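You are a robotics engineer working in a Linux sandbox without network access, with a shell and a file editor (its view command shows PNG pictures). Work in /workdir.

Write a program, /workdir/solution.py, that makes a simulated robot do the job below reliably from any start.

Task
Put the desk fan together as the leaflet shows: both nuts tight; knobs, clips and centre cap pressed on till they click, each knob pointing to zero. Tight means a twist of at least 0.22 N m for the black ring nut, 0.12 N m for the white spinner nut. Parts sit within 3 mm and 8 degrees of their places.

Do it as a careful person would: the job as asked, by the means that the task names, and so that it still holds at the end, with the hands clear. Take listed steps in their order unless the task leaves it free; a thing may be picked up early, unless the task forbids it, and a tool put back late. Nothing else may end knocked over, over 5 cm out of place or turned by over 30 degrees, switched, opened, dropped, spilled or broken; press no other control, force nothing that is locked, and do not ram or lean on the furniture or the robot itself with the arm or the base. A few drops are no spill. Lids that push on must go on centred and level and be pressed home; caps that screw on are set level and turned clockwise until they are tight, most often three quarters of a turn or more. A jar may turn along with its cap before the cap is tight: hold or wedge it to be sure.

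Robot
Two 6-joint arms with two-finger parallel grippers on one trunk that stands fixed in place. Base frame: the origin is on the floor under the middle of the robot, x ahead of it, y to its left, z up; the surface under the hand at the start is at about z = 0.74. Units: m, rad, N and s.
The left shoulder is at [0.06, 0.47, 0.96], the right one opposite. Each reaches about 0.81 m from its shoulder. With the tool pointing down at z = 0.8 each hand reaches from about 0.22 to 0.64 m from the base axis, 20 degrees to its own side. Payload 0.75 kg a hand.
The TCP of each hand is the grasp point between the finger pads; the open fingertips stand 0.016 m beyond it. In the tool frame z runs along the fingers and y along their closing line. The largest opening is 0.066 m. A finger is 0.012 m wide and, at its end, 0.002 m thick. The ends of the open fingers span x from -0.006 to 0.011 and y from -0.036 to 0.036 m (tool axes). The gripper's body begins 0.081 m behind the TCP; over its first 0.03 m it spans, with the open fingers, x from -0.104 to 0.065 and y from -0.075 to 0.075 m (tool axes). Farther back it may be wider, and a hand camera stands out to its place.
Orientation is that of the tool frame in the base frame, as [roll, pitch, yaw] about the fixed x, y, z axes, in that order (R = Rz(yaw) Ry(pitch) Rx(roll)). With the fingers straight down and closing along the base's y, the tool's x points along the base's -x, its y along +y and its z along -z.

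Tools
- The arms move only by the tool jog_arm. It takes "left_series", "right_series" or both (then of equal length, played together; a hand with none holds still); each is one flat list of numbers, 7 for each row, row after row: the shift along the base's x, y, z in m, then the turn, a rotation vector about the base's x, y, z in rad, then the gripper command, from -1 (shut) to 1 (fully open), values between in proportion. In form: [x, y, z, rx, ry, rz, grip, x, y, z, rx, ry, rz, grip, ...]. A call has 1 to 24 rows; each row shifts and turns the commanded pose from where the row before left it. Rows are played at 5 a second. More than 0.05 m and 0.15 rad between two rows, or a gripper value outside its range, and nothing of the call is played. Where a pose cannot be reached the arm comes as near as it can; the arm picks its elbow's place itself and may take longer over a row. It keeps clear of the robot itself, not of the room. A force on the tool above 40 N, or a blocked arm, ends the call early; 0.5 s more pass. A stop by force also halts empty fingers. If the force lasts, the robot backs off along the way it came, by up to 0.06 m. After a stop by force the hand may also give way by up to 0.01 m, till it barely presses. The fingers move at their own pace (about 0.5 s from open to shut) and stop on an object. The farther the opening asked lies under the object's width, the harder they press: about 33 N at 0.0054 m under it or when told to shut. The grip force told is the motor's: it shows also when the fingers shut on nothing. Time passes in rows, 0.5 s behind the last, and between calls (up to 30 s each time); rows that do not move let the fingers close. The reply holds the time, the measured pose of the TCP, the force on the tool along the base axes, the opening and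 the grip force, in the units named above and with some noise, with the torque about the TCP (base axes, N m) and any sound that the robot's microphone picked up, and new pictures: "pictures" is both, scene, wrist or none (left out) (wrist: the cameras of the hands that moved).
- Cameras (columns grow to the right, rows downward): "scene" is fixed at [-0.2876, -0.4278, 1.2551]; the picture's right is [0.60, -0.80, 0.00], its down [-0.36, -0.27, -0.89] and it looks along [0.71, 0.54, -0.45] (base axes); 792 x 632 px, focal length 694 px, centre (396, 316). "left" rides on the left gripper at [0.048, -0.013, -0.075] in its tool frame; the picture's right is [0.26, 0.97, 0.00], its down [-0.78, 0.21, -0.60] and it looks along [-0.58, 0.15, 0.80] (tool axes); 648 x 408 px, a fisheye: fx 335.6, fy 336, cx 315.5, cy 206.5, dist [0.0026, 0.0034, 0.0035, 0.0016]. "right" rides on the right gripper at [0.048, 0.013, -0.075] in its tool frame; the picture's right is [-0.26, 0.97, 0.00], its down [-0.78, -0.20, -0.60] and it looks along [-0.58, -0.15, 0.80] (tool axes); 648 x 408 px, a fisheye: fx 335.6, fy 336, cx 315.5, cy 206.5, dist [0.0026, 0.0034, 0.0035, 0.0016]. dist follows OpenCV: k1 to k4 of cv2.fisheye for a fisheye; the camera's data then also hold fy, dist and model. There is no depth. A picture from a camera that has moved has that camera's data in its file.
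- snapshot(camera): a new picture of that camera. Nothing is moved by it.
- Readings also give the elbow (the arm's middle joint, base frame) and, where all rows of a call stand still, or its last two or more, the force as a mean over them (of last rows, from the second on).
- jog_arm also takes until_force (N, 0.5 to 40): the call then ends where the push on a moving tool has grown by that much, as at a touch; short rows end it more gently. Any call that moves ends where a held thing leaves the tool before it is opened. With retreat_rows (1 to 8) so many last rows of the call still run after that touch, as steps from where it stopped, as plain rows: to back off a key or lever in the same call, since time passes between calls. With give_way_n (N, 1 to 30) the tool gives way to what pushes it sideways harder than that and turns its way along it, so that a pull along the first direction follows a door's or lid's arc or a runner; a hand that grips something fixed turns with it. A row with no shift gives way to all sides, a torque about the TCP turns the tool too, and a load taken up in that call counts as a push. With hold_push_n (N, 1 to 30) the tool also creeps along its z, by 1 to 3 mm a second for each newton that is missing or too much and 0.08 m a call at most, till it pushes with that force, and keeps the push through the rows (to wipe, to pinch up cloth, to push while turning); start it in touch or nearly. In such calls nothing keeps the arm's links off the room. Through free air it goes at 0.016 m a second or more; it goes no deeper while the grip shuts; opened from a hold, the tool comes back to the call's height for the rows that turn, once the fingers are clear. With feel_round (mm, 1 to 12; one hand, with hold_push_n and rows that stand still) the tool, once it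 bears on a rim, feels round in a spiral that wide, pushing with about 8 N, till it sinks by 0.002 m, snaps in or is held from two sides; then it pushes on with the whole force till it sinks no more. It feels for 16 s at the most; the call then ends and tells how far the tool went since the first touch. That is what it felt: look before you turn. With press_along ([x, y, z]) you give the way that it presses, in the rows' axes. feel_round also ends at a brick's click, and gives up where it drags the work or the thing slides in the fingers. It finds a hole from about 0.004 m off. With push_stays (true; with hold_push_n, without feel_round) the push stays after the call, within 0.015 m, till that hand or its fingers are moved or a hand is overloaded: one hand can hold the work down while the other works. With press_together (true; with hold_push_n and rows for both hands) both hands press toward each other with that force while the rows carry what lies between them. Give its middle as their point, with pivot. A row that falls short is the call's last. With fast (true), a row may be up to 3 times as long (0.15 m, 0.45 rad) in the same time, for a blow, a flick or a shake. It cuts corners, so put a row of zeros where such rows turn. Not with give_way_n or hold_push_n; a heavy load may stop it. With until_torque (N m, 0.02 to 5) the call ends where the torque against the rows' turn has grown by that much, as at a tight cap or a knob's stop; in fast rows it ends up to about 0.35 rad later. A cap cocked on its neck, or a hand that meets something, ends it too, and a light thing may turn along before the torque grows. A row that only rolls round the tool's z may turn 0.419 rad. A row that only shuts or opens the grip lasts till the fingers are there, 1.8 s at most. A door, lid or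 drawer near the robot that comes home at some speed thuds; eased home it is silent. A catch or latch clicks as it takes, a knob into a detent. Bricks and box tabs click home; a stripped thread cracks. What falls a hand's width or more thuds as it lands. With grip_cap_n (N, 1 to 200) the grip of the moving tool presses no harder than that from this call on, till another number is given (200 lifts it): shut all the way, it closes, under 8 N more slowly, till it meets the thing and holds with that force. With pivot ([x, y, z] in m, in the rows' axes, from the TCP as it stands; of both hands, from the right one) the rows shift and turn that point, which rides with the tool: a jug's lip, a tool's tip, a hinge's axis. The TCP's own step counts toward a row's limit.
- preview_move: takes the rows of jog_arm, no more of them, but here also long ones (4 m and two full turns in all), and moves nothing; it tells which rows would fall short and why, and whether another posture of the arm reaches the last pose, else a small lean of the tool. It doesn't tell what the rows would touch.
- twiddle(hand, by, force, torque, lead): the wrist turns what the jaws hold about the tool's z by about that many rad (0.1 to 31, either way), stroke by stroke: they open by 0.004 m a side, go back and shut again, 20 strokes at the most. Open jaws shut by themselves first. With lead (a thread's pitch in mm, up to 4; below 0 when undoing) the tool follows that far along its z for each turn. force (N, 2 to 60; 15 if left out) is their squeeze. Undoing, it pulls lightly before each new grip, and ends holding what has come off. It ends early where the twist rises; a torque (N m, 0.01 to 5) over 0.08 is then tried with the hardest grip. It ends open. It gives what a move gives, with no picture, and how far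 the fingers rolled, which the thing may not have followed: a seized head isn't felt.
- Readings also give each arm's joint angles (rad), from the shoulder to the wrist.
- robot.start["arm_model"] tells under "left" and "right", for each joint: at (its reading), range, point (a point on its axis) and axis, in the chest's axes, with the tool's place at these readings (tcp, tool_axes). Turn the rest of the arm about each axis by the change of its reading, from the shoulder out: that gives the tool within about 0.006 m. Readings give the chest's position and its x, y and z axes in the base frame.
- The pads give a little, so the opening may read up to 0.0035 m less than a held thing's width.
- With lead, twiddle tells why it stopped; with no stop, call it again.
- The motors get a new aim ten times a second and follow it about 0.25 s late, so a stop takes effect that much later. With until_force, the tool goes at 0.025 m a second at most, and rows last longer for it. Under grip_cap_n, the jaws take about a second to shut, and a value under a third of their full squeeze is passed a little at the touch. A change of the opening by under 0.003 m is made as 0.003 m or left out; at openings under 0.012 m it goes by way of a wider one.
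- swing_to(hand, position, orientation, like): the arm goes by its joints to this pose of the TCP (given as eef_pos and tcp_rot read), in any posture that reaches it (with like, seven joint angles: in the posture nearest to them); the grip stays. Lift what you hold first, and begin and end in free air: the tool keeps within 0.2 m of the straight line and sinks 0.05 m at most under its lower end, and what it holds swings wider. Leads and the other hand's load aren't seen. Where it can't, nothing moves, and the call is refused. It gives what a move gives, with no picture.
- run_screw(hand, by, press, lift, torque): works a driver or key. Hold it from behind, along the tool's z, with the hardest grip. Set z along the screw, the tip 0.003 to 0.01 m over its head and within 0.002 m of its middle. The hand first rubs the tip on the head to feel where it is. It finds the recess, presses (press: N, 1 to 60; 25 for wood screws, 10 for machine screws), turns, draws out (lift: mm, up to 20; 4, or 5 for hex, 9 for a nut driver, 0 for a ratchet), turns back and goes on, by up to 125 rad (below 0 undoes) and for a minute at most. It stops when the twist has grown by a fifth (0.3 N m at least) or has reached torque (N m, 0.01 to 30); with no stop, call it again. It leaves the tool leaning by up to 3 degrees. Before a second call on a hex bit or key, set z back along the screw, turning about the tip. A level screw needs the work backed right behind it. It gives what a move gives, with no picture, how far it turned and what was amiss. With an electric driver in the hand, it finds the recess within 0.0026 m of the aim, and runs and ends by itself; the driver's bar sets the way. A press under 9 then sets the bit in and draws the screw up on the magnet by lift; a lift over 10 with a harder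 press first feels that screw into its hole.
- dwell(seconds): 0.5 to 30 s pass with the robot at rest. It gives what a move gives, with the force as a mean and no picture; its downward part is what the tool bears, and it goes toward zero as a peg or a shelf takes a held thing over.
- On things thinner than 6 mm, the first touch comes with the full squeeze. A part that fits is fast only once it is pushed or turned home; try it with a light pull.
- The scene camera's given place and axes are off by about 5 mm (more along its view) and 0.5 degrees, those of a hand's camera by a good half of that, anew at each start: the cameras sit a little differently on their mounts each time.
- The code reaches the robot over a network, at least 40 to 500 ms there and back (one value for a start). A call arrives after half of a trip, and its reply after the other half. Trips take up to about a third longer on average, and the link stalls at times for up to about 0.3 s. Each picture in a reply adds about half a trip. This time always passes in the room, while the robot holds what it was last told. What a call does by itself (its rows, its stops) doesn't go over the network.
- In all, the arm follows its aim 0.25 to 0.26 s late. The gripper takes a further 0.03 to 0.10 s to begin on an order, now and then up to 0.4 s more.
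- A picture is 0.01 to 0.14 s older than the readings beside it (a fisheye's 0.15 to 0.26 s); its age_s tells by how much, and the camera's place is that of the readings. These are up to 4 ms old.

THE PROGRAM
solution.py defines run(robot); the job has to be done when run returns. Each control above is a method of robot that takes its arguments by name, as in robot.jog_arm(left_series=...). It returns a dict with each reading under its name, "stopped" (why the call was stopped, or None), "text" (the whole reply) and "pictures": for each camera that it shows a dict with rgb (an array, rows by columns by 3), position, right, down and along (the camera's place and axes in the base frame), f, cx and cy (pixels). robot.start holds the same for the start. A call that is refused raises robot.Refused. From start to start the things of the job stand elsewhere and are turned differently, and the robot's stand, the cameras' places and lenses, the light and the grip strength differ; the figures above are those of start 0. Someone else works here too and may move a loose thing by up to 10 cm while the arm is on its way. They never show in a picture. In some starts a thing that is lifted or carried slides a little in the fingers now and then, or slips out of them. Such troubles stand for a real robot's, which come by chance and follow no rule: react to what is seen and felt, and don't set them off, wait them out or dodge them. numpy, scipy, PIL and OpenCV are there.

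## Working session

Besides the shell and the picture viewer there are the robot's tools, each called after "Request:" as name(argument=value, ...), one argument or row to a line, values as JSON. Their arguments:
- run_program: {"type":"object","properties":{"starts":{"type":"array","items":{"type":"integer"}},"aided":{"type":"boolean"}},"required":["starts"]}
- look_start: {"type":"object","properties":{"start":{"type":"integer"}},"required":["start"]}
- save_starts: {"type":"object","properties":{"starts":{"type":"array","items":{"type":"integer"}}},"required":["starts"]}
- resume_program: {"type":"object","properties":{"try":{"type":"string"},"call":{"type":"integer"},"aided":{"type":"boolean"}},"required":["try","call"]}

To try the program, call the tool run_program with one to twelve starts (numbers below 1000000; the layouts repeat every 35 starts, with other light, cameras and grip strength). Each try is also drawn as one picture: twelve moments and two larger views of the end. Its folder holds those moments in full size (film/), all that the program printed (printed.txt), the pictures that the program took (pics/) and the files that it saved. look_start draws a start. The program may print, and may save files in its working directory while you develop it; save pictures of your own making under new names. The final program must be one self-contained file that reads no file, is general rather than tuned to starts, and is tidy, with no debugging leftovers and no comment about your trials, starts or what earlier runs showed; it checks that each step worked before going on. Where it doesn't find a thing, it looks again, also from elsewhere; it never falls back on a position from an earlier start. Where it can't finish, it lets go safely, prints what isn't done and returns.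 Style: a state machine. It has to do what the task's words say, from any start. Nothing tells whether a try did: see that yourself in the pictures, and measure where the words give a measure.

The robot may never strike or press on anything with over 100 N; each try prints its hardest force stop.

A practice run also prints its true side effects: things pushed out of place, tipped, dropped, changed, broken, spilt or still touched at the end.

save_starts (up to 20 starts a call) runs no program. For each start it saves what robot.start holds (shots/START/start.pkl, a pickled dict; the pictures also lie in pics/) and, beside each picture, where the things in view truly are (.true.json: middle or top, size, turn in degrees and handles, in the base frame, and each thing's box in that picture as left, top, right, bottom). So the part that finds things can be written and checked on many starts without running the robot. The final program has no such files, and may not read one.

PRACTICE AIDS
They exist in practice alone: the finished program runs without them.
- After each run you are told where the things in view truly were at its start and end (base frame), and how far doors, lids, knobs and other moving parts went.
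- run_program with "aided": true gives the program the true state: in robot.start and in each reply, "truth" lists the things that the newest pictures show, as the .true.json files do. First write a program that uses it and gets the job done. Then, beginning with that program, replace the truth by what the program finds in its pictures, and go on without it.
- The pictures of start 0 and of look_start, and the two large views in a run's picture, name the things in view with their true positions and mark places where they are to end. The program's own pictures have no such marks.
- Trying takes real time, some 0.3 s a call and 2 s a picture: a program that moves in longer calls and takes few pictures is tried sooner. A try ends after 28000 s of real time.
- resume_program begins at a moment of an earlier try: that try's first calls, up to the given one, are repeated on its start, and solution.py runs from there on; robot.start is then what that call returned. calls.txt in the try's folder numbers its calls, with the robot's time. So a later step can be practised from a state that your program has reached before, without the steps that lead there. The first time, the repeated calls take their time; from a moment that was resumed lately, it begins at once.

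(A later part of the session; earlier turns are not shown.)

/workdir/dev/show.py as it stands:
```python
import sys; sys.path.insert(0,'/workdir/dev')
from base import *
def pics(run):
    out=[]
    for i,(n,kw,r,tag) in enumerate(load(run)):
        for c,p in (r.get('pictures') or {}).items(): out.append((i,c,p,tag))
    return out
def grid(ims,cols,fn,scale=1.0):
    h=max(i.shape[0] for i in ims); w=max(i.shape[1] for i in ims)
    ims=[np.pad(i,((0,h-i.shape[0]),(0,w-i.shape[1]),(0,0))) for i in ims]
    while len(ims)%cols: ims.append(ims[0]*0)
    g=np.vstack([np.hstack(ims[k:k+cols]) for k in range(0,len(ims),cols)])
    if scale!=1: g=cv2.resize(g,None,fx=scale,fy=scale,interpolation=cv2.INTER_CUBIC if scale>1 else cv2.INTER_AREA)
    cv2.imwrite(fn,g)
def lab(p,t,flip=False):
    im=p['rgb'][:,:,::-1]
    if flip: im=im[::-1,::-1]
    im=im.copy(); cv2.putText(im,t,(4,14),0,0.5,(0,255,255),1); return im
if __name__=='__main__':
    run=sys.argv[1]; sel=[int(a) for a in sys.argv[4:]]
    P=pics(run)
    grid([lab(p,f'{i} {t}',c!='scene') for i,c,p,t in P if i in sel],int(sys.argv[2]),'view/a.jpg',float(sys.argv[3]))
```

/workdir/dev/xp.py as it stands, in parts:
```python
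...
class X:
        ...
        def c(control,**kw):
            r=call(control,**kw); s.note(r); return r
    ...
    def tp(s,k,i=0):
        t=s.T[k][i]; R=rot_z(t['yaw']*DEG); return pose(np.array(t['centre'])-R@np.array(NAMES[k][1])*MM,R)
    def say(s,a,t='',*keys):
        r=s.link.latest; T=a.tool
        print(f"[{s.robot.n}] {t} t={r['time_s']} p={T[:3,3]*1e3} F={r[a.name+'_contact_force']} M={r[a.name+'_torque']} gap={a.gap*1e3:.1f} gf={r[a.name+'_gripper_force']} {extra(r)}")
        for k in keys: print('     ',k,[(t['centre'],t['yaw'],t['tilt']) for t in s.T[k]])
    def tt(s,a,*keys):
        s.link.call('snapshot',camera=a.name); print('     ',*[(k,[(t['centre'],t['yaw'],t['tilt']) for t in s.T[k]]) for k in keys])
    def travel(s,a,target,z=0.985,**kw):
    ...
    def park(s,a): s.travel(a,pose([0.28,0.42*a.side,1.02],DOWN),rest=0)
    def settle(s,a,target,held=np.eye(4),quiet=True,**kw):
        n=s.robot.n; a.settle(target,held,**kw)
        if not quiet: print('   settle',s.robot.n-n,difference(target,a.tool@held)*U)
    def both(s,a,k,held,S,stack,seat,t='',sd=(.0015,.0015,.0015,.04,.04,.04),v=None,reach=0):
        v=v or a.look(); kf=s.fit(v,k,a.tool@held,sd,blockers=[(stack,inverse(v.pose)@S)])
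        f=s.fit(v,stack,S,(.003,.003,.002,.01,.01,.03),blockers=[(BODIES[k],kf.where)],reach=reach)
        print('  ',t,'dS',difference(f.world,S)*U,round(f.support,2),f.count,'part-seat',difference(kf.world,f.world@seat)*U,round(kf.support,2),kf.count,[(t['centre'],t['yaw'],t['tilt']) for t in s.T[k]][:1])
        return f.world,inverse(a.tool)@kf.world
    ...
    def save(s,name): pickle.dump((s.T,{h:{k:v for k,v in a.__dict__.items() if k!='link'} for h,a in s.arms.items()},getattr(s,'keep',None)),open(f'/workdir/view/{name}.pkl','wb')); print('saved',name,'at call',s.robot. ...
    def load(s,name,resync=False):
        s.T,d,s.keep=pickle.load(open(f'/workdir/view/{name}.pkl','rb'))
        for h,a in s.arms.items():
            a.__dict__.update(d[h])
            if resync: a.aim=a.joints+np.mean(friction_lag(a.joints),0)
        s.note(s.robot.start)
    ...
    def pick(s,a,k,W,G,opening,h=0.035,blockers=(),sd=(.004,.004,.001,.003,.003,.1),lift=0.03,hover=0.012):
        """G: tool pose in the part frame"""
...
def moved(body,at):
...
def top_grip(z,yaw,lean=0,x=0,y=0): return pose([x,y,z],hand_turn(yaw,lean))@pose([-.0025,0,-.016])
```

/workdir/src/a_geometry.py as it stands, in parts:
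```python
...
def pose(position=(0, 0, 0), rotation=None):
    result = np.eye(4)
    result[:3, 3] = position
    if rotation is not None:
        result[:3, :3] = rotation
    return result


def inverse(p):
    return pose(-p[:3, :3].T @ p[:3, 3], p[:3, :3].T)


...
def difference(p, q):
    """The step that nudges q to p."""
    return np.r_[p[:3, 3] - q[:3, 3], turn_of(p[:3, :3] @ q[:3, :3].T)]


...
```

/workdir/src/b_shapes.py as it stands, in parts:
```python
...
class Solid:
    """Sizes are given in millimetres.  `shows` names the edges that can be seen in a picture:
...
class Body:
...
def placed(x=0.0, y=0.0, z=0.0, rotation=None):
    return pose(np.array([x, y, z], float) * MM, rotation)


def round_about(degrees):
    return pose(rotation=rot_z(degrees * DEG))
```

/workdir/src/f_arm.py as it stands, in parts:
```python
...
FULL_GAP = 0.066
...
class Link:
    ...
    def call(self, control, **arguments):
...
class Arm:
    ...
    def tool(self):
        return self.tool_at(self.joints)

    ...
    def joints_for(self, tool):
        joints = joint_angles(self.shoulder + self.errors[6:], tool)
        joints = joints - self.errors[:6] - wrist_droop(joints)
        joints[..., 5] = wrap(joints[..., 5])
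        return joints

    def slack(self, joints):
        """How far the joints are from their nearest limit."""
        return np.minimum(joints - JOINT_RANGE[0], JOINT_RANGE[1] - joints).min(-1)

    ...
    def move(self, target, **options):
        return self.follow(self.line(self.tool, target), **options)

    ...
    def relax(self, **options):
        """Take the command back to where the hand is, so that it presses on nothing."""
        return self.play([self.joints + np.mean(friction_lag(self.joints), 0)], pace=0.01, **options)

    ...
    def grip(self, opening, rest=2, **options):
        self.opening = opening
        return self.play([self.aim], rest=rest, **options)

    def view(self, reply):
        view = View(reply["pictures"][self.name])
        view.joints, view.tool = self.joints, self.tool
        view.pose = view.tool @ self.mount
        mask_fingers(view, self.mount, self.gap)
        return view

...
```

Request:
resume_program(
  try="runs/022_start24",
  call=380,
  aided=true,
)

```text
start 24: the program ran to its end; ended at 913 s after 95 calls; force stops 0; side effects: none; picture: runs/023_start24/film.png
truly, at the start (base frame, m): desk fan stand middle [0.477, 0.057, 0.82], turned -90.0 degrees; small white guard middle [0.554, 0.227, 0.772], turned 176.0 degrees; hub spacer middle [0.297, 0.185, 0.752], turned -97.0 degrees; small orange propeller middle [0.341, 0.354, 0.758], turned 61.0 degrees; small teal guard middle [0.478, -0.245, 0.77], turned -6.0 degrees; black speed knob middle [0.59, -0.01, 0.756], turned -152.0 degrees; red timer knob middle [0.332, -0.313, 0.756], turned -63.0 degrees; black ring nut middle [0.563, 0.362, 0.753], turned -2.0 degrees; white spinner nut middle [0.472, 0.455, 0.752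], turned 17.0 degrees; rim clip middle [0.298, -0.093, 0.754], turned 169.0 degrees; rim clip middle [0.333, 0.179, 0.754], turned -149.0 degrees; rim clip middle [0.342, -0.105, 0.754], turned -62.0 degrees; rim clip middle [0.298, -0.162, 0.754], turned -155.0 degrees; centre cap middle [0.329, -0.252, 0.755], turned 24.0 degrees; grey work board middle [0.444, 0.057, 0.744], turned -90.0 degrees
truly, at the end (base frame, m): desk fan stand middle [0.342, 0.024, 0.82], turned -84.0 degrees; small white guard middle [0.364, 0.027, 0.86], turned 98.0 degrees; small orange propeller middle [0.368, 0.03, 0.872], turned 38.0 degrees; small teal guard middle [0.478, -0.245, 0.77], turned -6.0 degrees; black speed knob middle [0.59, -0.01, 0.756], turned -152.0 degrees; red timer knob middle [0.301, -0.012, 0.777], turned -82.0 degrees; black ring nut middle [0.364, 0.027, 0.846], turned -35.0 degrees; white spinner nut middle [0.364, 0.027, 0.89], turned -9.0 degrees; rim clip middle [0.298, -0.094, 0.754], turned 169.0 degrees; rim clip middle [0.333, 0.179, 0.754], turned -149.0 degrees; rim clip middle [0.342, -0.105, 0.754], turned -62.0 degrees; rim clip middle [0.298, -0.163, 0.754], turned -155.0 degrees; centre cap middle [0.329, -0.252, 0.755], turned 24.0 degrees; grey work board middle [0.444, 0.057, 0.744], turned -90.0 degrees; leaflet middle [0.786, -0.012, 0.873], turned -82.0 degrees
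[ 0.61 -0.39 -2.11 -0.07 -0.03 -0.04]
      ('spinner nut', [([0.36, 0.021, 0.897], -22.0, 0)])
[5] first t=747.1 p=[358.58  21.75 908.51] F=[-9.4, 13.6, 0.1] M=[-0.21, -0.14, 0.05] gap=23.6 gf=9.8 
      ('spinner nut', [([0.361, 0.021, 0.897], -169.0, 0)]) ('stand', [([0.339, 0.02, 0.82], -87.0, 0)]) ('propeller', [([0.365, 0.024, 0.872], 35.0, 0)])
[7] pull 1.4 t=749.1 p=[357.6   22.77 909.88] F=[-1.1, 1.0, -11.7] M=[-0.19, -0.08, 0.05] gap=23.6 gf=9.1 
      ('spinner nut', [([0.361, 0.023, 0.897], -169.0, 0)]) ('stand', [([0.34, 0.022, 0.82], -86.0, 0)])
stroke z=141.4 sup 0.84 0.79 settle 7 [-1.92  1.15  0.87  0.31  0.36] by 5.30 t=777.3 [ 1.01 -1.45 -2.38] [0.16, -0.02, -0.01] 4.3  ([0.362, 0.024, 0.896], -101.0) ([0.34, 0.022, 0.82], -86.0)
stroke z=140.7 sup 0.84 0.78 settle 1 [ 0.19 -0.14  0.07 -0.25  0.03] by 5.30 t=794.5 [-1.   -0.46 -0.48] [0.26, 0.06, 0.06] 6.7  ([0.362, 0.024, 0.895], -39.0) ([0.34, 0.022, 0.82], -86.0)
stroke z=139.5 sup 0.84 0.83 settle 4 [-0.49 -0.09 -0.29  0.25  0.36] by 5.29 t=816.0 [-1.31 -0.02 -4.23] [0.2, 0.09, 0.03] 5.0  ([0.362, 0.024, 0.894], 20.0) ([0.34, 0.022, 0.82], -86.0)
stroke z=138.6 sup 0.82 0.89 settle 6 [-0.26 -0.1   0.22 -0.03 -0.58] by 5.29 t=841.9 [-0.08  2.72 -1.97] [0.26, 0.08, 0.0] 8.6  ([0.364, 0.027, 0.893], 78.0) ([0.342, 0.024, 0.82], -84.0)
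stroke z=137.4 sup 0.85 0.80 settle 4 [ 0.13  0.42 -1.1  -0.27 -0.74] by 5.30 t=863.9 [-0.72 -0.23  0.01] [0.24, 0.02, 0.0] 7.6  ([0.363, 0.027, 0.892], 143.0) ([0.342, 0.024, 0.82], -84.0)
stroke z=136.3 sup 0.82 0.84 settle 2 [ 0.11 -0.08  0.41 -0.55 -0.58] by 5.29 t=881.5 [-0.05 -1.2  -2.55] [0.15, 0.21, 0.04] 5.2  ([0.364, 0.027, 0.89], -158.0) ([0.342, 0.024, 0.82], -84.0)
stroke z=135.5 sup 0.82 0.87 settle 4 [ 0.17  0.46 -0.9  -0.21 -0.27] by 3.75 t=902.1 [ 0.51 -1.24 -3.25] [-0.15, -0.14, -0.03] 5.6 stopped in row 12 (left hand): the torqu ([0.364, 0.027, 0.89], -8.0) ([0.342, 0.024, 0.82], -84.0)
  tighten 1.044 -0.03  ([0.364, 0.027, 0.89], -8.0) ([0.342, 0.024, 0.82], -84.0)
  tighten 1.058 0.23  ([0.364, 0.027, 0.89], -9.0) ([0.342, 0.024, 0.82], -84.0)
      ('spinner nut', [([0.364, 0.027, 0.89], -9.0, 0)]) ('propeller', [([0.368, 0.03, 0.872], 38.0, 0)])
saved n4 at call 95
```

```bash
cd /workdir; head -c 2400 runs/023_start24/printed.txt
```

```text
[ 0.61 -0.39 -2.11 -0.07 -0.03 -0.04]
      ('spinner nut', [([0.36, 0.021, 0.897], -22.0, 0)])
[5] first t=747.1 p=[358.58  21.75 908.51] F=[-9.4, 13.6, 0.1] M=[-0.21, -0.14, 0.05] gap=23.6 gf=9.8 
      ('spinner nut', [([0.361, 0.021, 0.897], -169.0, 0)]) ('stand', [([0.339, 0.02, 0.82], -87.0, 0)]) ('propeller', [([0.365, 0.024, 0.872], 35.0, 0)])
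[7] pull 1.4 t=749.1 p=[357.6   22.77 909.88] F=[-1.1, 1.0, -11.7] M=[-0.19, -0.08, 0.05] gap=23.6 gf=9.1 
      ('spinner nut', [([0.361, 0.023, 0.897], -169.0, 0)]) ('stand', [([0.34, 0.022, 0.82], -86.0, 0)])
stroke z=141.4 sup 0.84 0.79 settle 7 [-1.92  1.15  0.87  0.31  0.36] by 5.30 t=777.3 [ 1.01 -1.45 -2.38] [0.16, -0.02, -0.01] 4.3  ([0.362, 0.024, 0.896], -101.0) ([0.34, 0.022, 0.82], -86.0)
stroke z=140.7 sup 0.84 0.78 settle 1 [ 0.19 -0.14  0.07 -0.25  0.03] by 5.30 t=794.5 [-1.   -0.46 -0.48] [0.26, 0.06, 0.06] 6.7  ([0.362, 0.024, 0.895], -39.0) ([0.34, 0.022, 0.82], -86.0)
stroke z=139.5 sup 0.84 0.83 settle 4 [-0.49 -0.09 -0.29  0.25  0.36] by 5.29 t=816.0 [-1.31 -0.02 -4.23] [0.2, 0.09, 0.03] 5.0  ([0.362, 0.024, 0.894], 20.0) ([0.34, 0.022, 0.82], -86.0)
stroke z=138.6 sup 0.82 0.89 settle 6 [-0.26 -0.1   0.22 -0.03 -0.58] by 5.29 t=841.9 [-0.08  2.72 -1.97] [0.26, 0.08, 0.0] 8.6  ([0.364, 0.027, 0.893], 78.0) ([0.342, 0.024, 0.82], -84.0)
stroke z=137.4 sup 0.85 0.80 settle 4 [ 0.13  0.42 -1.1  -0.27 -0.74] by 5.30 t=863.9 [-0.72 -0.23  0.01] [0.24, 0.02, 0.0] 7.6  ([0.363, 0.027, 0.892], 143.0) ([0.342, 0.024, 0.82], -84.0)
stroke z=136.3 sup 0.82 0.84 settle 2 [ 0.11 -0.08  0.41 -0.55 -0.58] by 5.29 t=881.5 [-0.05 -1.2  -2.55] [0.15, 0.21, 0.04] 5.2  ([0.364, 0.027, 0.89], -158.0) ([0.342, 0.024, 0.82], -84.0)
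stroke z=135.5 sup 0.82 0.87 settle 4 [ 0.17  0.46 -0.9  -0.21 -0.27] by 3.75 t=902.1 [ 0.51 -1.24 -3.25] [-0.15, -0.14, -0.03] 5.6 stopped in row 12 (left hand): the torqu ([0.364, 0.027, 0.89], -8.0) ([0.342, 0.024, 0.82], -84.0)
  tighten 1.044 -0.03  ([0.364, 0.027, 0.89], -8.0) ([0.342, 0.024, 0.82], -84.0)
  tighten 1.058 0.23  ([0.364, 0.027, 0.89], -9.0) ([0.342, 0.024, 0.82], -84.0)
      ('spinner nut', [([0.364, 0.027, 0.89], -9.0, 0)]) ('propeller', [([0.368, 0.03, 0.872], 38.0, 0)])
saved n4 at call 95
```

```bash
cd /workdir; tail -1 runs/023_start24/calls.txt; cat > solution.py <<'E'
import sys; sys.path.insert(0,'/workdir/dev')
from xp import *
def run(robot):
    x=X(robot); x.load('n4'); x.arms['left'].opening=FULL_GAP; x.park(x.arms['left']); a=x.arms['right']; x.link.call('snapshot',camera='scene')
    S=x.tp('white guard'); S[2,3]=0.748+.0878; k='teal guard'; W=x.tp(k); W[2,3]=0.748; C=[]
    st=BODIES['white guard']+moved(Body([Solid(62,(4,16),shows='')]),placed(0,0,26))
    for ang in (45+np.arange(4)*90)*DEG:
        for lean in(0,10,20):
            G=top_grip(0.0355,ang,lean*DEG)
            for j in range(4):
                seat=placed(0,0,36.5)@round_about(90*j)
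                C.append((min(.15,*(a.slack(a.joints_for(P@G)) for P in(W,pose([0,0,.06])@W,S@seat,pose([0,0,.04])@S@seat)))-lean*.002,lean,ang/DEG,j,G,seat))
    C.sort(key=lambda c:-c[0]); print([c[:4] for c in C[:3]]); _,_,_,_,G,seat=C[0]
    held=x.pick(a,k,W,G,0.036); x.tt(a,k)
    T=lambda h:pose([0,0,h])@S@seat; sd=(.001,.001,.001,.02,.02,.02)
    v=a.view(x.travel(a,T(0.035)@inverse(held),z=0.97,look=True)); S,held=x.both(a,k,held,S,st,seat,'high',v=v,reach=20,sd=sd)
    x.settle(a,T(0.016),held,height=.002,tolerance=.001,lever=.08,quiet=False); S,held=x.both(a,k,held,S,st,seat,'low',sd=sd)
    x.settle(a,T(0.015),held,height=.0015,tolerance=.0004,lever=.08,quiet=False); S,held=x.both(a,k,held,S,st,seat,'low',sd=sd)
    x.keep=(S,held,seat); x.save('t1')
    a.move(T(0.007)@inverse(held),free=False,rest=2,pace=0.002); x.say(a,'down'); print(difference(a.tool@held,T(0))*U); S,held=x.both(a,k,held,S,st,seat,'in',sd=sd)
    a.move(T(-0.001)@inverse(held),free=False,rest=2,pace=0.002); x.say(a,'down'); print(difference(a.tool@held,T(0))*U); S,held=x.both(a,k,held,S,st,seat,'down',sd=sd)
    a.relax(); a.grip(0.036,look=True); x.say(a,'open',k); a.move(pose([0,0,0.03])@a.tool,rest=2,look=True); x.say(a,'up',k,'white guard'); x.keep=(S,held,seat); x.save('t2')
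E
```

```text
475 912.3 s jog_arm
```

Request:
resume_program(
  try="runs/023_start24",
  call=475,
  aided=true,
)

```text
start 24: the program ran to its end; ended at 981 s after 38 calls; force stops 0; side effects: none; picture: runs/024_start24/film.png
truly, at the start (base frame, m): desk fan stand middle [0.477, 0.057, 0.82], turned -90.0 degrees; small white guard middle [0.554, 0.227, 0.772], turned 176.0 degrees; hub spacer middle [0.297, 0.185, 0.752], turned -97.0 degrees; small orange propeller middle [0.341, 0.354, 0.758], turned 61.0 degrees; small teal guard middle [0.478, -0.245, 0.77], turned -6.0 degrees; black speed knob middle [0.59, -0.01, 0.756], turned -152.0 degrees; red timer knob middle [0.332, -0.313, 0.756], turned -63.0 degrees; black ring nut middle [0.563, 0.362, 0.753], turned -2.0 degrees; white spinner nut middle [0.472, 0.455, 0.752], turned 17.0 degrees; rim clip middle [0.298, -0.093, 0.754], turned 169.0 degrees; rim clip middle [0.333, 0.179, 0.754], turned -149.0 degrees; rim clip middle [0.342, -0.105, 0.754], turned -62.0 degrees; rim clip middle [0.298, -0.162, 0.754], turned -155.0 degrees; centre cap middle [0.329, -0.252, 0.755], turned 24.0 degrees; grey work board middle [0.444, 0.057, 0.744], turned -90.0 degrees
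truly, at the end (base frame, m): desk fan stand middle [0.342, 0.024, 0.82], turned -84.0 degrees; small white guard middle [0.364, 0.027, 0.86], turned 98.0 degrees; small orange propeller middle [0.368, 0.03, 0.872], turned 38.0 degrees; small teal guard middle [0.36, 0.034, 0.901], turned 4.0 degrees; black speed knob middle [0.59, -0.01, 0.756], turned -152.0 degrees; red timer knob middle [0.301, -0.012, 0.777], turned -82.0 degrees; black ring nut middle [0.364, 0.027, 0.846], turned -35.0 degrees; white spinner nut middle [0.364, 0.027, 0.89], turned -9.0 degrees; rim clip middle [0.298, -0.094, 0.754], turned 169.0 degrees; rim clip middle [0.333, 0.179, 0.754], turned -149.0 degrees; rim clip middle [0.342, -0.105, 0.754], turned -62.0 degrees; rim clip middle [0.298, -0.163, 0.754], turned -155.0 degrees; centre cap middle [0.329, -0.252, 0.755], turned 24.0 degrees; grey work board middle [0.444, 0.057, 0.744], turned -90.0 degrees; purple plug middle [0.543, 0.541, 0.746], turned 90.0 degrees; red plug middle [0.543, 0.583, 0.746], turned 90.0 degrees
[(0.13, 10, np.float64(45.0), 3), (0.13, 10, np.float64(135.0), 2), (0.13, 10, np.float64(315.0), 0)]
  refit teal guard [-0.85  0.36  0.44  0.01  0.15 -0.23] 0.76 140
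   settle 7 [-2.31  0.84  0.22 -0.06  0.28 -0.04]
   settle 0 [-0.41  0.27  0.5  -0.23 -0.13  0.46]
[12] shut t=938.6 p=[ 477.66 -244.06  799.3 ] F=[2.1, 0.1, 4.1] M=[-0.03, 0.25, -0.04] gap=19.4 gf=4.1 
  inhand [ 0.57 -0.04  2.78 -0.27 -1.48 -0.16] 0.49 113 held [ 9.33  0.2  53.22]
      ('teal guard', [([0.479, -0.245, 0.796], -5.0, 0)])
   high dS [ 0.74  0.98  0.76 -0.29  0.17  0.04] 0.6 164 part-seat [-2.81  0.21 41.57 -0.54  0.28  0.46] 0.75 112 [([0.361, 0.027, 0.936], 9.0, 1)]
   settle 7 [ 0.39  0.32  1.75  0.22 -0.22  0.1 ]
   low dS [ 0.56 -0.12  0.23 -0.01 -0.05 -1.93] 0.5 119 part-seat [-0.6   0.49 14.2   0.79 -0.16  1.91] 0.76 113 [([0.363, 0.027, 0.909], 8.0, 1)]
   settle 7 [ 1.01  0.5  -0.66  0.06 -0.25 -0.38]
   low dS [-1.05 -0.31 -0.59  0.16  0.15 -2.33] 0.53 129 part-seat [-0.06 -0.05 16.35 -0.09  0.21  2.8 ] 0.76 114 [([0.363, 0.027, 0.911], 7.0, 0)]
saved t1 at call 31
[32] down t=970.3 p=[364.84  28.65 939.69] F=[9.3, 14.1, 3.2] M=[-0.17, 0.19, 0.01] gap=19.4 gf=3.7 
[ 0.2   0.46 12.81  0.35 -0.33  0.26]
   in dS [ 0.84  0.7   0.6  -0.03 -0.08 -1.75] 0.5 113 part-seat [-0.86 -0.38 12.29  0.14  0.08  2.55] 0.74 112 [([0.363, 0.027, 0.907], 5.0, 0)]
[34] down t=974.9 p=[365.95  31.29 936.29] F=[2.3, 3.8, 14.0] M=[-0.23, 0.34, 0.03] gap=19.8 gf=2.5 
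[ 0.84  3.06  8.89  0.96 -0.58  0.29]
   down dS [-1.09 -0.57  0.02  0.32 -0.17 -0.55] 0.39 105 part-seat [ 1.7   4.12 10.58  0.56  0.52  1.26] 0.43 110 [([0.364, 0.029, 0.907], 4.0, 0)]
[37] open t=978.4 p=[365.44  30.88 934.41] F=[-3.0, -5.4, -3.4] M=[0.17, -0.14, 0.04] gap=35.7 gf=0.0 
      teal guard [([0.36, 0.034, 0.901], 4.0, 6)]
[38] up t=980.3 p=[365.65  30.84 964.71] F=[-5.0, -8.2, -1.4] M=[0.05, -0.03, 0.01] gap=35.7 gf=0.0 
      teal guard [([0.36, 0.034, 0.901], 4.0, 6)]
      white guard [([0.364, 0.027, 0.86], 98.0, 0)]
saved t2 at call 38
```

```bash
cd /workdir; head -c 900 runs/024_start24/printed.txt; python - <<'E'
import sys; sys.path.insert(0,'dev')
from show import *
P=pics('runs/024_start24'); print([(i,c) for i,c,p,t in P])
sel=[P[3],P[-6],P[-4],P[-1]]
grid([lab(p,f'{i}',c!='scene') for i,c,p,t in sel],2,'view/a.jpg',1.1)
E
```

```text
[(0.13, 10, np.float64(45.0), 3), (0.13, 10, np.float64(135.0), 2), (0.13, 10, np.float64(315.0), 0)]
  refit teal guard [-0.85  0.36  0.44  0.01  0.15 -0.23] 0.76 140
   settle 7 [-2.31  0.84  0.22 -0.06  0.28 -0.04]
   settle 0 [-0.41  0.27  0.5  -0.23 -0.13  0.46]
[12] shut t=938.6 p=[ 477.66 -244.06  799.3 ] F=[2.1, 0.1, 4.1] M=[-0.03, 0.25, -0.04] gap=19.4 gf=4.1 
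  inhand [ 0.57 -0.04  2.78 -0.27 -1.48 -0.16] 0.49 113 held [ 9.33  0.2  53.22]
      ('teal guard', [([0.479, -0.245, 0.796], -5.0, 0)])
   high dS [ 0.74  0.98  0.76 -0.29  0.17  0.04] 0.6 164 part-seat [-2.81  0.21 41.57 -0.54  0.28  0.46] 0.75 112 [([0.361, 0.027, 0.936], 9.0, 1)]
   settle 7 [ 0.39  0.32  1.75  0.22 -0.22  0.1 ]
   low dS [ 0.56 -0.12  0.23 -0.01 -0.05 -1.93] 0.5 119 part-seat [-0.6   0.49 14.2   0.79 -0.16  1.91] 0.76 113 [([0.363, 0.027, 0.909], 8.0, 1)]
   settle 7 [ 1.01  0.5  -0.66  0.06 -0.25 -[(0, 'left'), (2, 'scene'), (3, 'right'), (12, 'right'), (13, 'right'), (14, 'right'), (15, 'right'), (23, 'right'), (31, 'right'), (33, 'right'), (35, 'right'), (37, 'right'), (38, 'right')]
```

View /workdir/view/a.jpg

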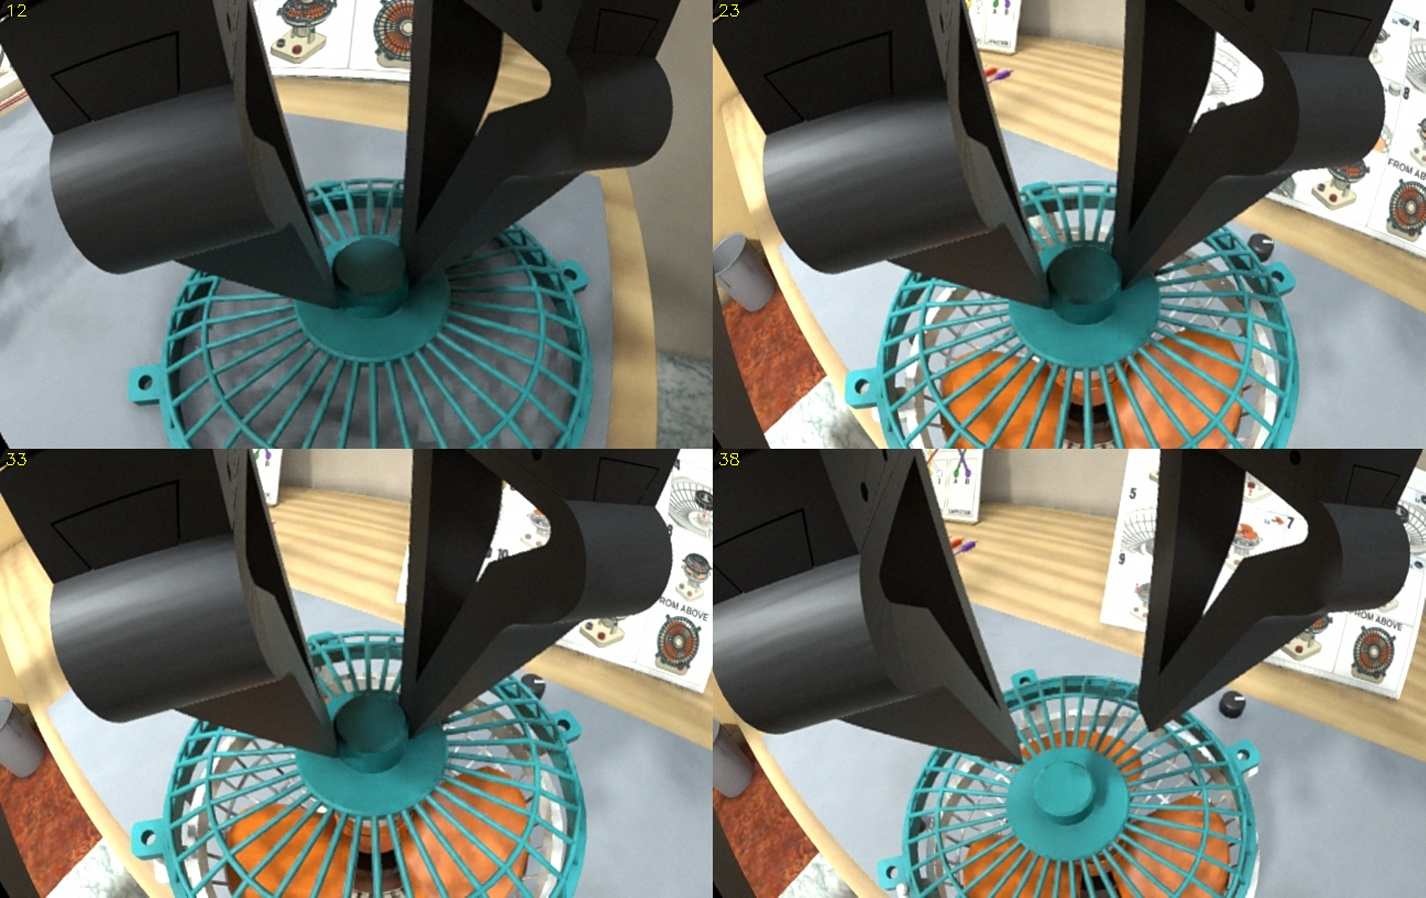

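```bash
cd /workdir && ls -la . src dev && wc -l src/*.py dev/*.py && cat solution.py
```

```text
.:
total 44
drwxr-xr-x  9 agent agent 4096 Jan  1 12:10 .
drwxr-xr-x 22 root  root  4096 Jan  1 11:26 ..
drwxr-xr-x  3 agent agent 4096 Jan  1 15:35 dev
drwxr-xr-x  2 agent agent 4096 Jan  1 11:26 pics
drwxr-xr-x 32 agent agent 4096 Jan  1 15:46 runs
drwxr-xr-x 37 agent agent 4096 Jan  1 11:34 shots
-rw-r--r--  1 agent agent 1887 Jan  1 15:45 solution.py
drwxr-xr-x  3 agent agent 4096 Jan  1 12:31 src
drwxr-xr-x  3 agent agent 4096 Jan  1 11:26 start0
drwxr-xr-x  2 agent agent 4096 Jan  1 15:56 view

dev:
total 136
drwxr-xr-x 3 agent agent 4096 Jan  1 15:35 .
drwxr-xr-x 9 agent agent 4096 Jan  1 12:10 ..
drwxr-xr-x 2 agent agent 4096 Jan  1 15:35 __pycache__
-rw-r--r-- 1 agent agent 3287 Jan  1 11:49 ba0.py
-rw-r--r-- 1 agent agent 2061 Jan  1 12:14 ba1.py
-rw-r--r-- 1 agent agent 1745 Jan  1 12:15 ba2.py
-rw-r--r-- 1 agent agent 3818 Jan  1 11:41 base.py
-rw-r--r-- 1 agent agent  907 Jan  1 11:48 cam.py
-rw-r--r-- 1 agent agent 1477 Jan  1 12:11 data.py
-rw-r--r-- 1 agent agent 3049 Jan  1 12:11 g_finger.py
-rw-r--r-- 1 agent agent 2605 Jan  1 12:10 g_finger0.py
-rw-r--r-- 1 agent agent 3045 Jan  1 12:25 g_parts.py
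-rw-r--r-- 1 agent agent 1660 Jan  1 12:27 g_prop.py
-rw-r--r-- 1 agent agent 1142 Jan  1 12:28 g_prop2.py
-rw-r--r-- 1 agent agent 3599 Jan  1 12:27 g_small.py
-rw-r--r-- 1 agent agent  849 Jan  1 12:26 g_small0.py
-rw-r--r-- 1 agent agent 1661 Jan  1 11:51 g_stand.py
-rw-r--r-- 1 agent agent 1334 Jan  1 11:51 g_stand2.py
-rw-r--r-- 1 agent agent 2142 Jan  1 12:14 g_stand3.py
-rw-r--r-- 1 agent agent 3164 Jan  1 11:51 geo.py
-rw-r--r-- 1 agent agent  861 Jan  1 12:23 id1.py
-rw-r--r-- 1 agent agent  848 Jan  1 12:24 id2.py
-rw-r--r-- 1 agent agent 1123 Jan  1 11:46 kin.py
-rw-r--r-- 1 agent agent  653 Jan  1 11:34 lay.py
-rw-r--r-- 1 agent agent 1279 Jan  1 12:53 off.py
-rw-r--r-- 1 agent agent 1771 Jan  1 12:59 off2.py
-rw-r--r-- 1 agent agent 1236 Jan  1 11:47 plot.py
-rw-r--r-- 1 agent agent 1039 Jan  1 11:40 show.py
-rw-r--r-- 1 agent agent 1574 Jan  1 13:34 stiff.py
-rw-r--r-- 1 agent agent  949 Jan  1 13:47 trace.py
-rw-r--r-- 1 agent agent 9833 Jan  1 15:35 xp.py
-rw-r--r-- 1 agent agent  656 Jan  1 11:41 zoom.py

src:
total 60
drwxr-xr-x 3 agent agent  4096 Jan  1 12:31 .
drwxr-xr-x 9 agent agent  4096 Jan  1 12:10 ..
drwxr-xr-x 2 agent agent  4096 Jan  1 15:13 __pycache__
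-rw-r--r-- 1 agent agent  2155 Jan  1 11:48 a_geometry.py
-rw-r--r-- 1 agent agent  7844 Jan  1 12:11 b_shapes.py
-rw-r--r-- 1 agent agent  8791 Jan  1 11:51 c_view.py
-rw-r--r-- 1 agent agent  2690 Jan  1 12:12 d_fingers.py
-rw-r--r-- 1 agent agent  3932 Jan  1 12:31 e_parts.py
-rw-r--r-- 1 agent agent 12497 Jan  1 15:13 f_arm.py
   90 src/a_geometry.py
  158 src/b_shapes.py
  162 src/c_view.py
   57 src/d_fingers.py
   82 src/e_parts.py
  266 src/f_arm.py
   39 dev/ba0.py
   27 dev/ba1.py
   24 dev/ba2.py
   85 dev/base.py
   16 dev/cam.py
   30 dev/data.py
   49 dev/g_finger.py
   45 dev/g_finger0.py
   49 dev/g_parts.py
   23 dev/g_prop.py
   16 dev/g_prop2.py
   48 dev/g_small.py
   12 dev/g_small0.py
   26 dev/g_stand.py
   25 dev/g_stand2.py
   31 dev/g_stand3.py
   51 dev/geo.py
   16 dev/id1.py
   17 dev/id2.py
   23 dev/kin.py
   18 dev/lay.py
   18 dev/off.py
   31 dev/off2.py
   18 dev/plot.py
   22 dev/show.py
   24 dev/stiff.py
   14 dev/trace.py
  136 dev/xp.py
   13 dev/zoom.py
 1761 total
import sys; sys.path.insert(0,'/workdir/dev')
from xp import *
def run(robot):
    x=X(robot); x.load('n4'); x.arms['left'].opening=FULL_GAP; x.park(x.arms['left']); a=x.arms['right']; x.link.call('snapshot',camera='scene')
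    S=x.tp('white guard'); S[2,3]=0.748+.0878; k='teal guard'; W=x.tp(k); W[2,3]=0.748; C=[]
    st=BODIES['white guard']+moved(Body([Solid(62,(4,16),shows='')]),placed(0,0,26))
    for ang in (45+np.arange(4)*90)*DEG:
        for lean in(0,10,20):
            G=top_grip(0.0355,ang,lean*DEG)
            for j in range(4):
                seat=placed(0,0,36.5)@round_about(90*j)
                C.append((min(.15,*(a.slack(a.joints_for(P@G)) for P in(W,pose([0,0,.06])@W,S@seat,pose([0,0,.04])@S@seat)))-lean*.002,lean,ang/DEG,j,G,seat))
    C.sort(key=lambda c:-c[0]); print([c[:4] for c in C[:3]]); _,_,_,_,G,seat=C[0]
    held=x.pick(a,k,W,G,0.036); x.tt(a,k)
    T=lambda h:pose([0,0,h])@S@seat; sd=(.001,.001,.001,.02,.02,.02)
    v=a.view(x.travel(a,T(0.035)@inverse(held),z=0.97,look=True)); S,held=x.both(a,k,held,S,st,seat,'high',v=v,reach=20,sd=sd)
    x.settle(a,T(0.016),held,height=.002,tolerance=.001,lever=.08,quiet=False); S,held=x.both(a,k,held,S,st,seat,'low',sd=sd)
    x.settle(a,T(0.015),held,height=.0015,tolerance=.0004,lever=.08,quiet=False); S,held=x.both(a,k,held,S,st,seat,'low',sd=sd)
    x.keep=(S,held,seat); x.save('t1')
    a.move(T(0.007)@inverse(held),free=False,rest=2,pace=0.002); x.say(a,'down'); print(difference(a.tool@held,T(0))*U); S,held=x.both(a,k,held,S,st,seat,'in',sd=sd)
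    a.move(T(-0.001)@inverse(held),free=False,rest=2,pace=0.002); x.say(a,'down'); print(difference(a.tool@held,T(0))*U); S,held=x.both(a,k,held,S,st,seat,'down',sd=sd)
    a.relax(); a.grip(0.036,look=True); x.say(a,'open',k); a.move(pose([0,0,0.03])@a.tool,rest=2,look=True); x.say(a,'up',k,'white guard'); x.keep=(S,held,seat); x.save('t2')
```

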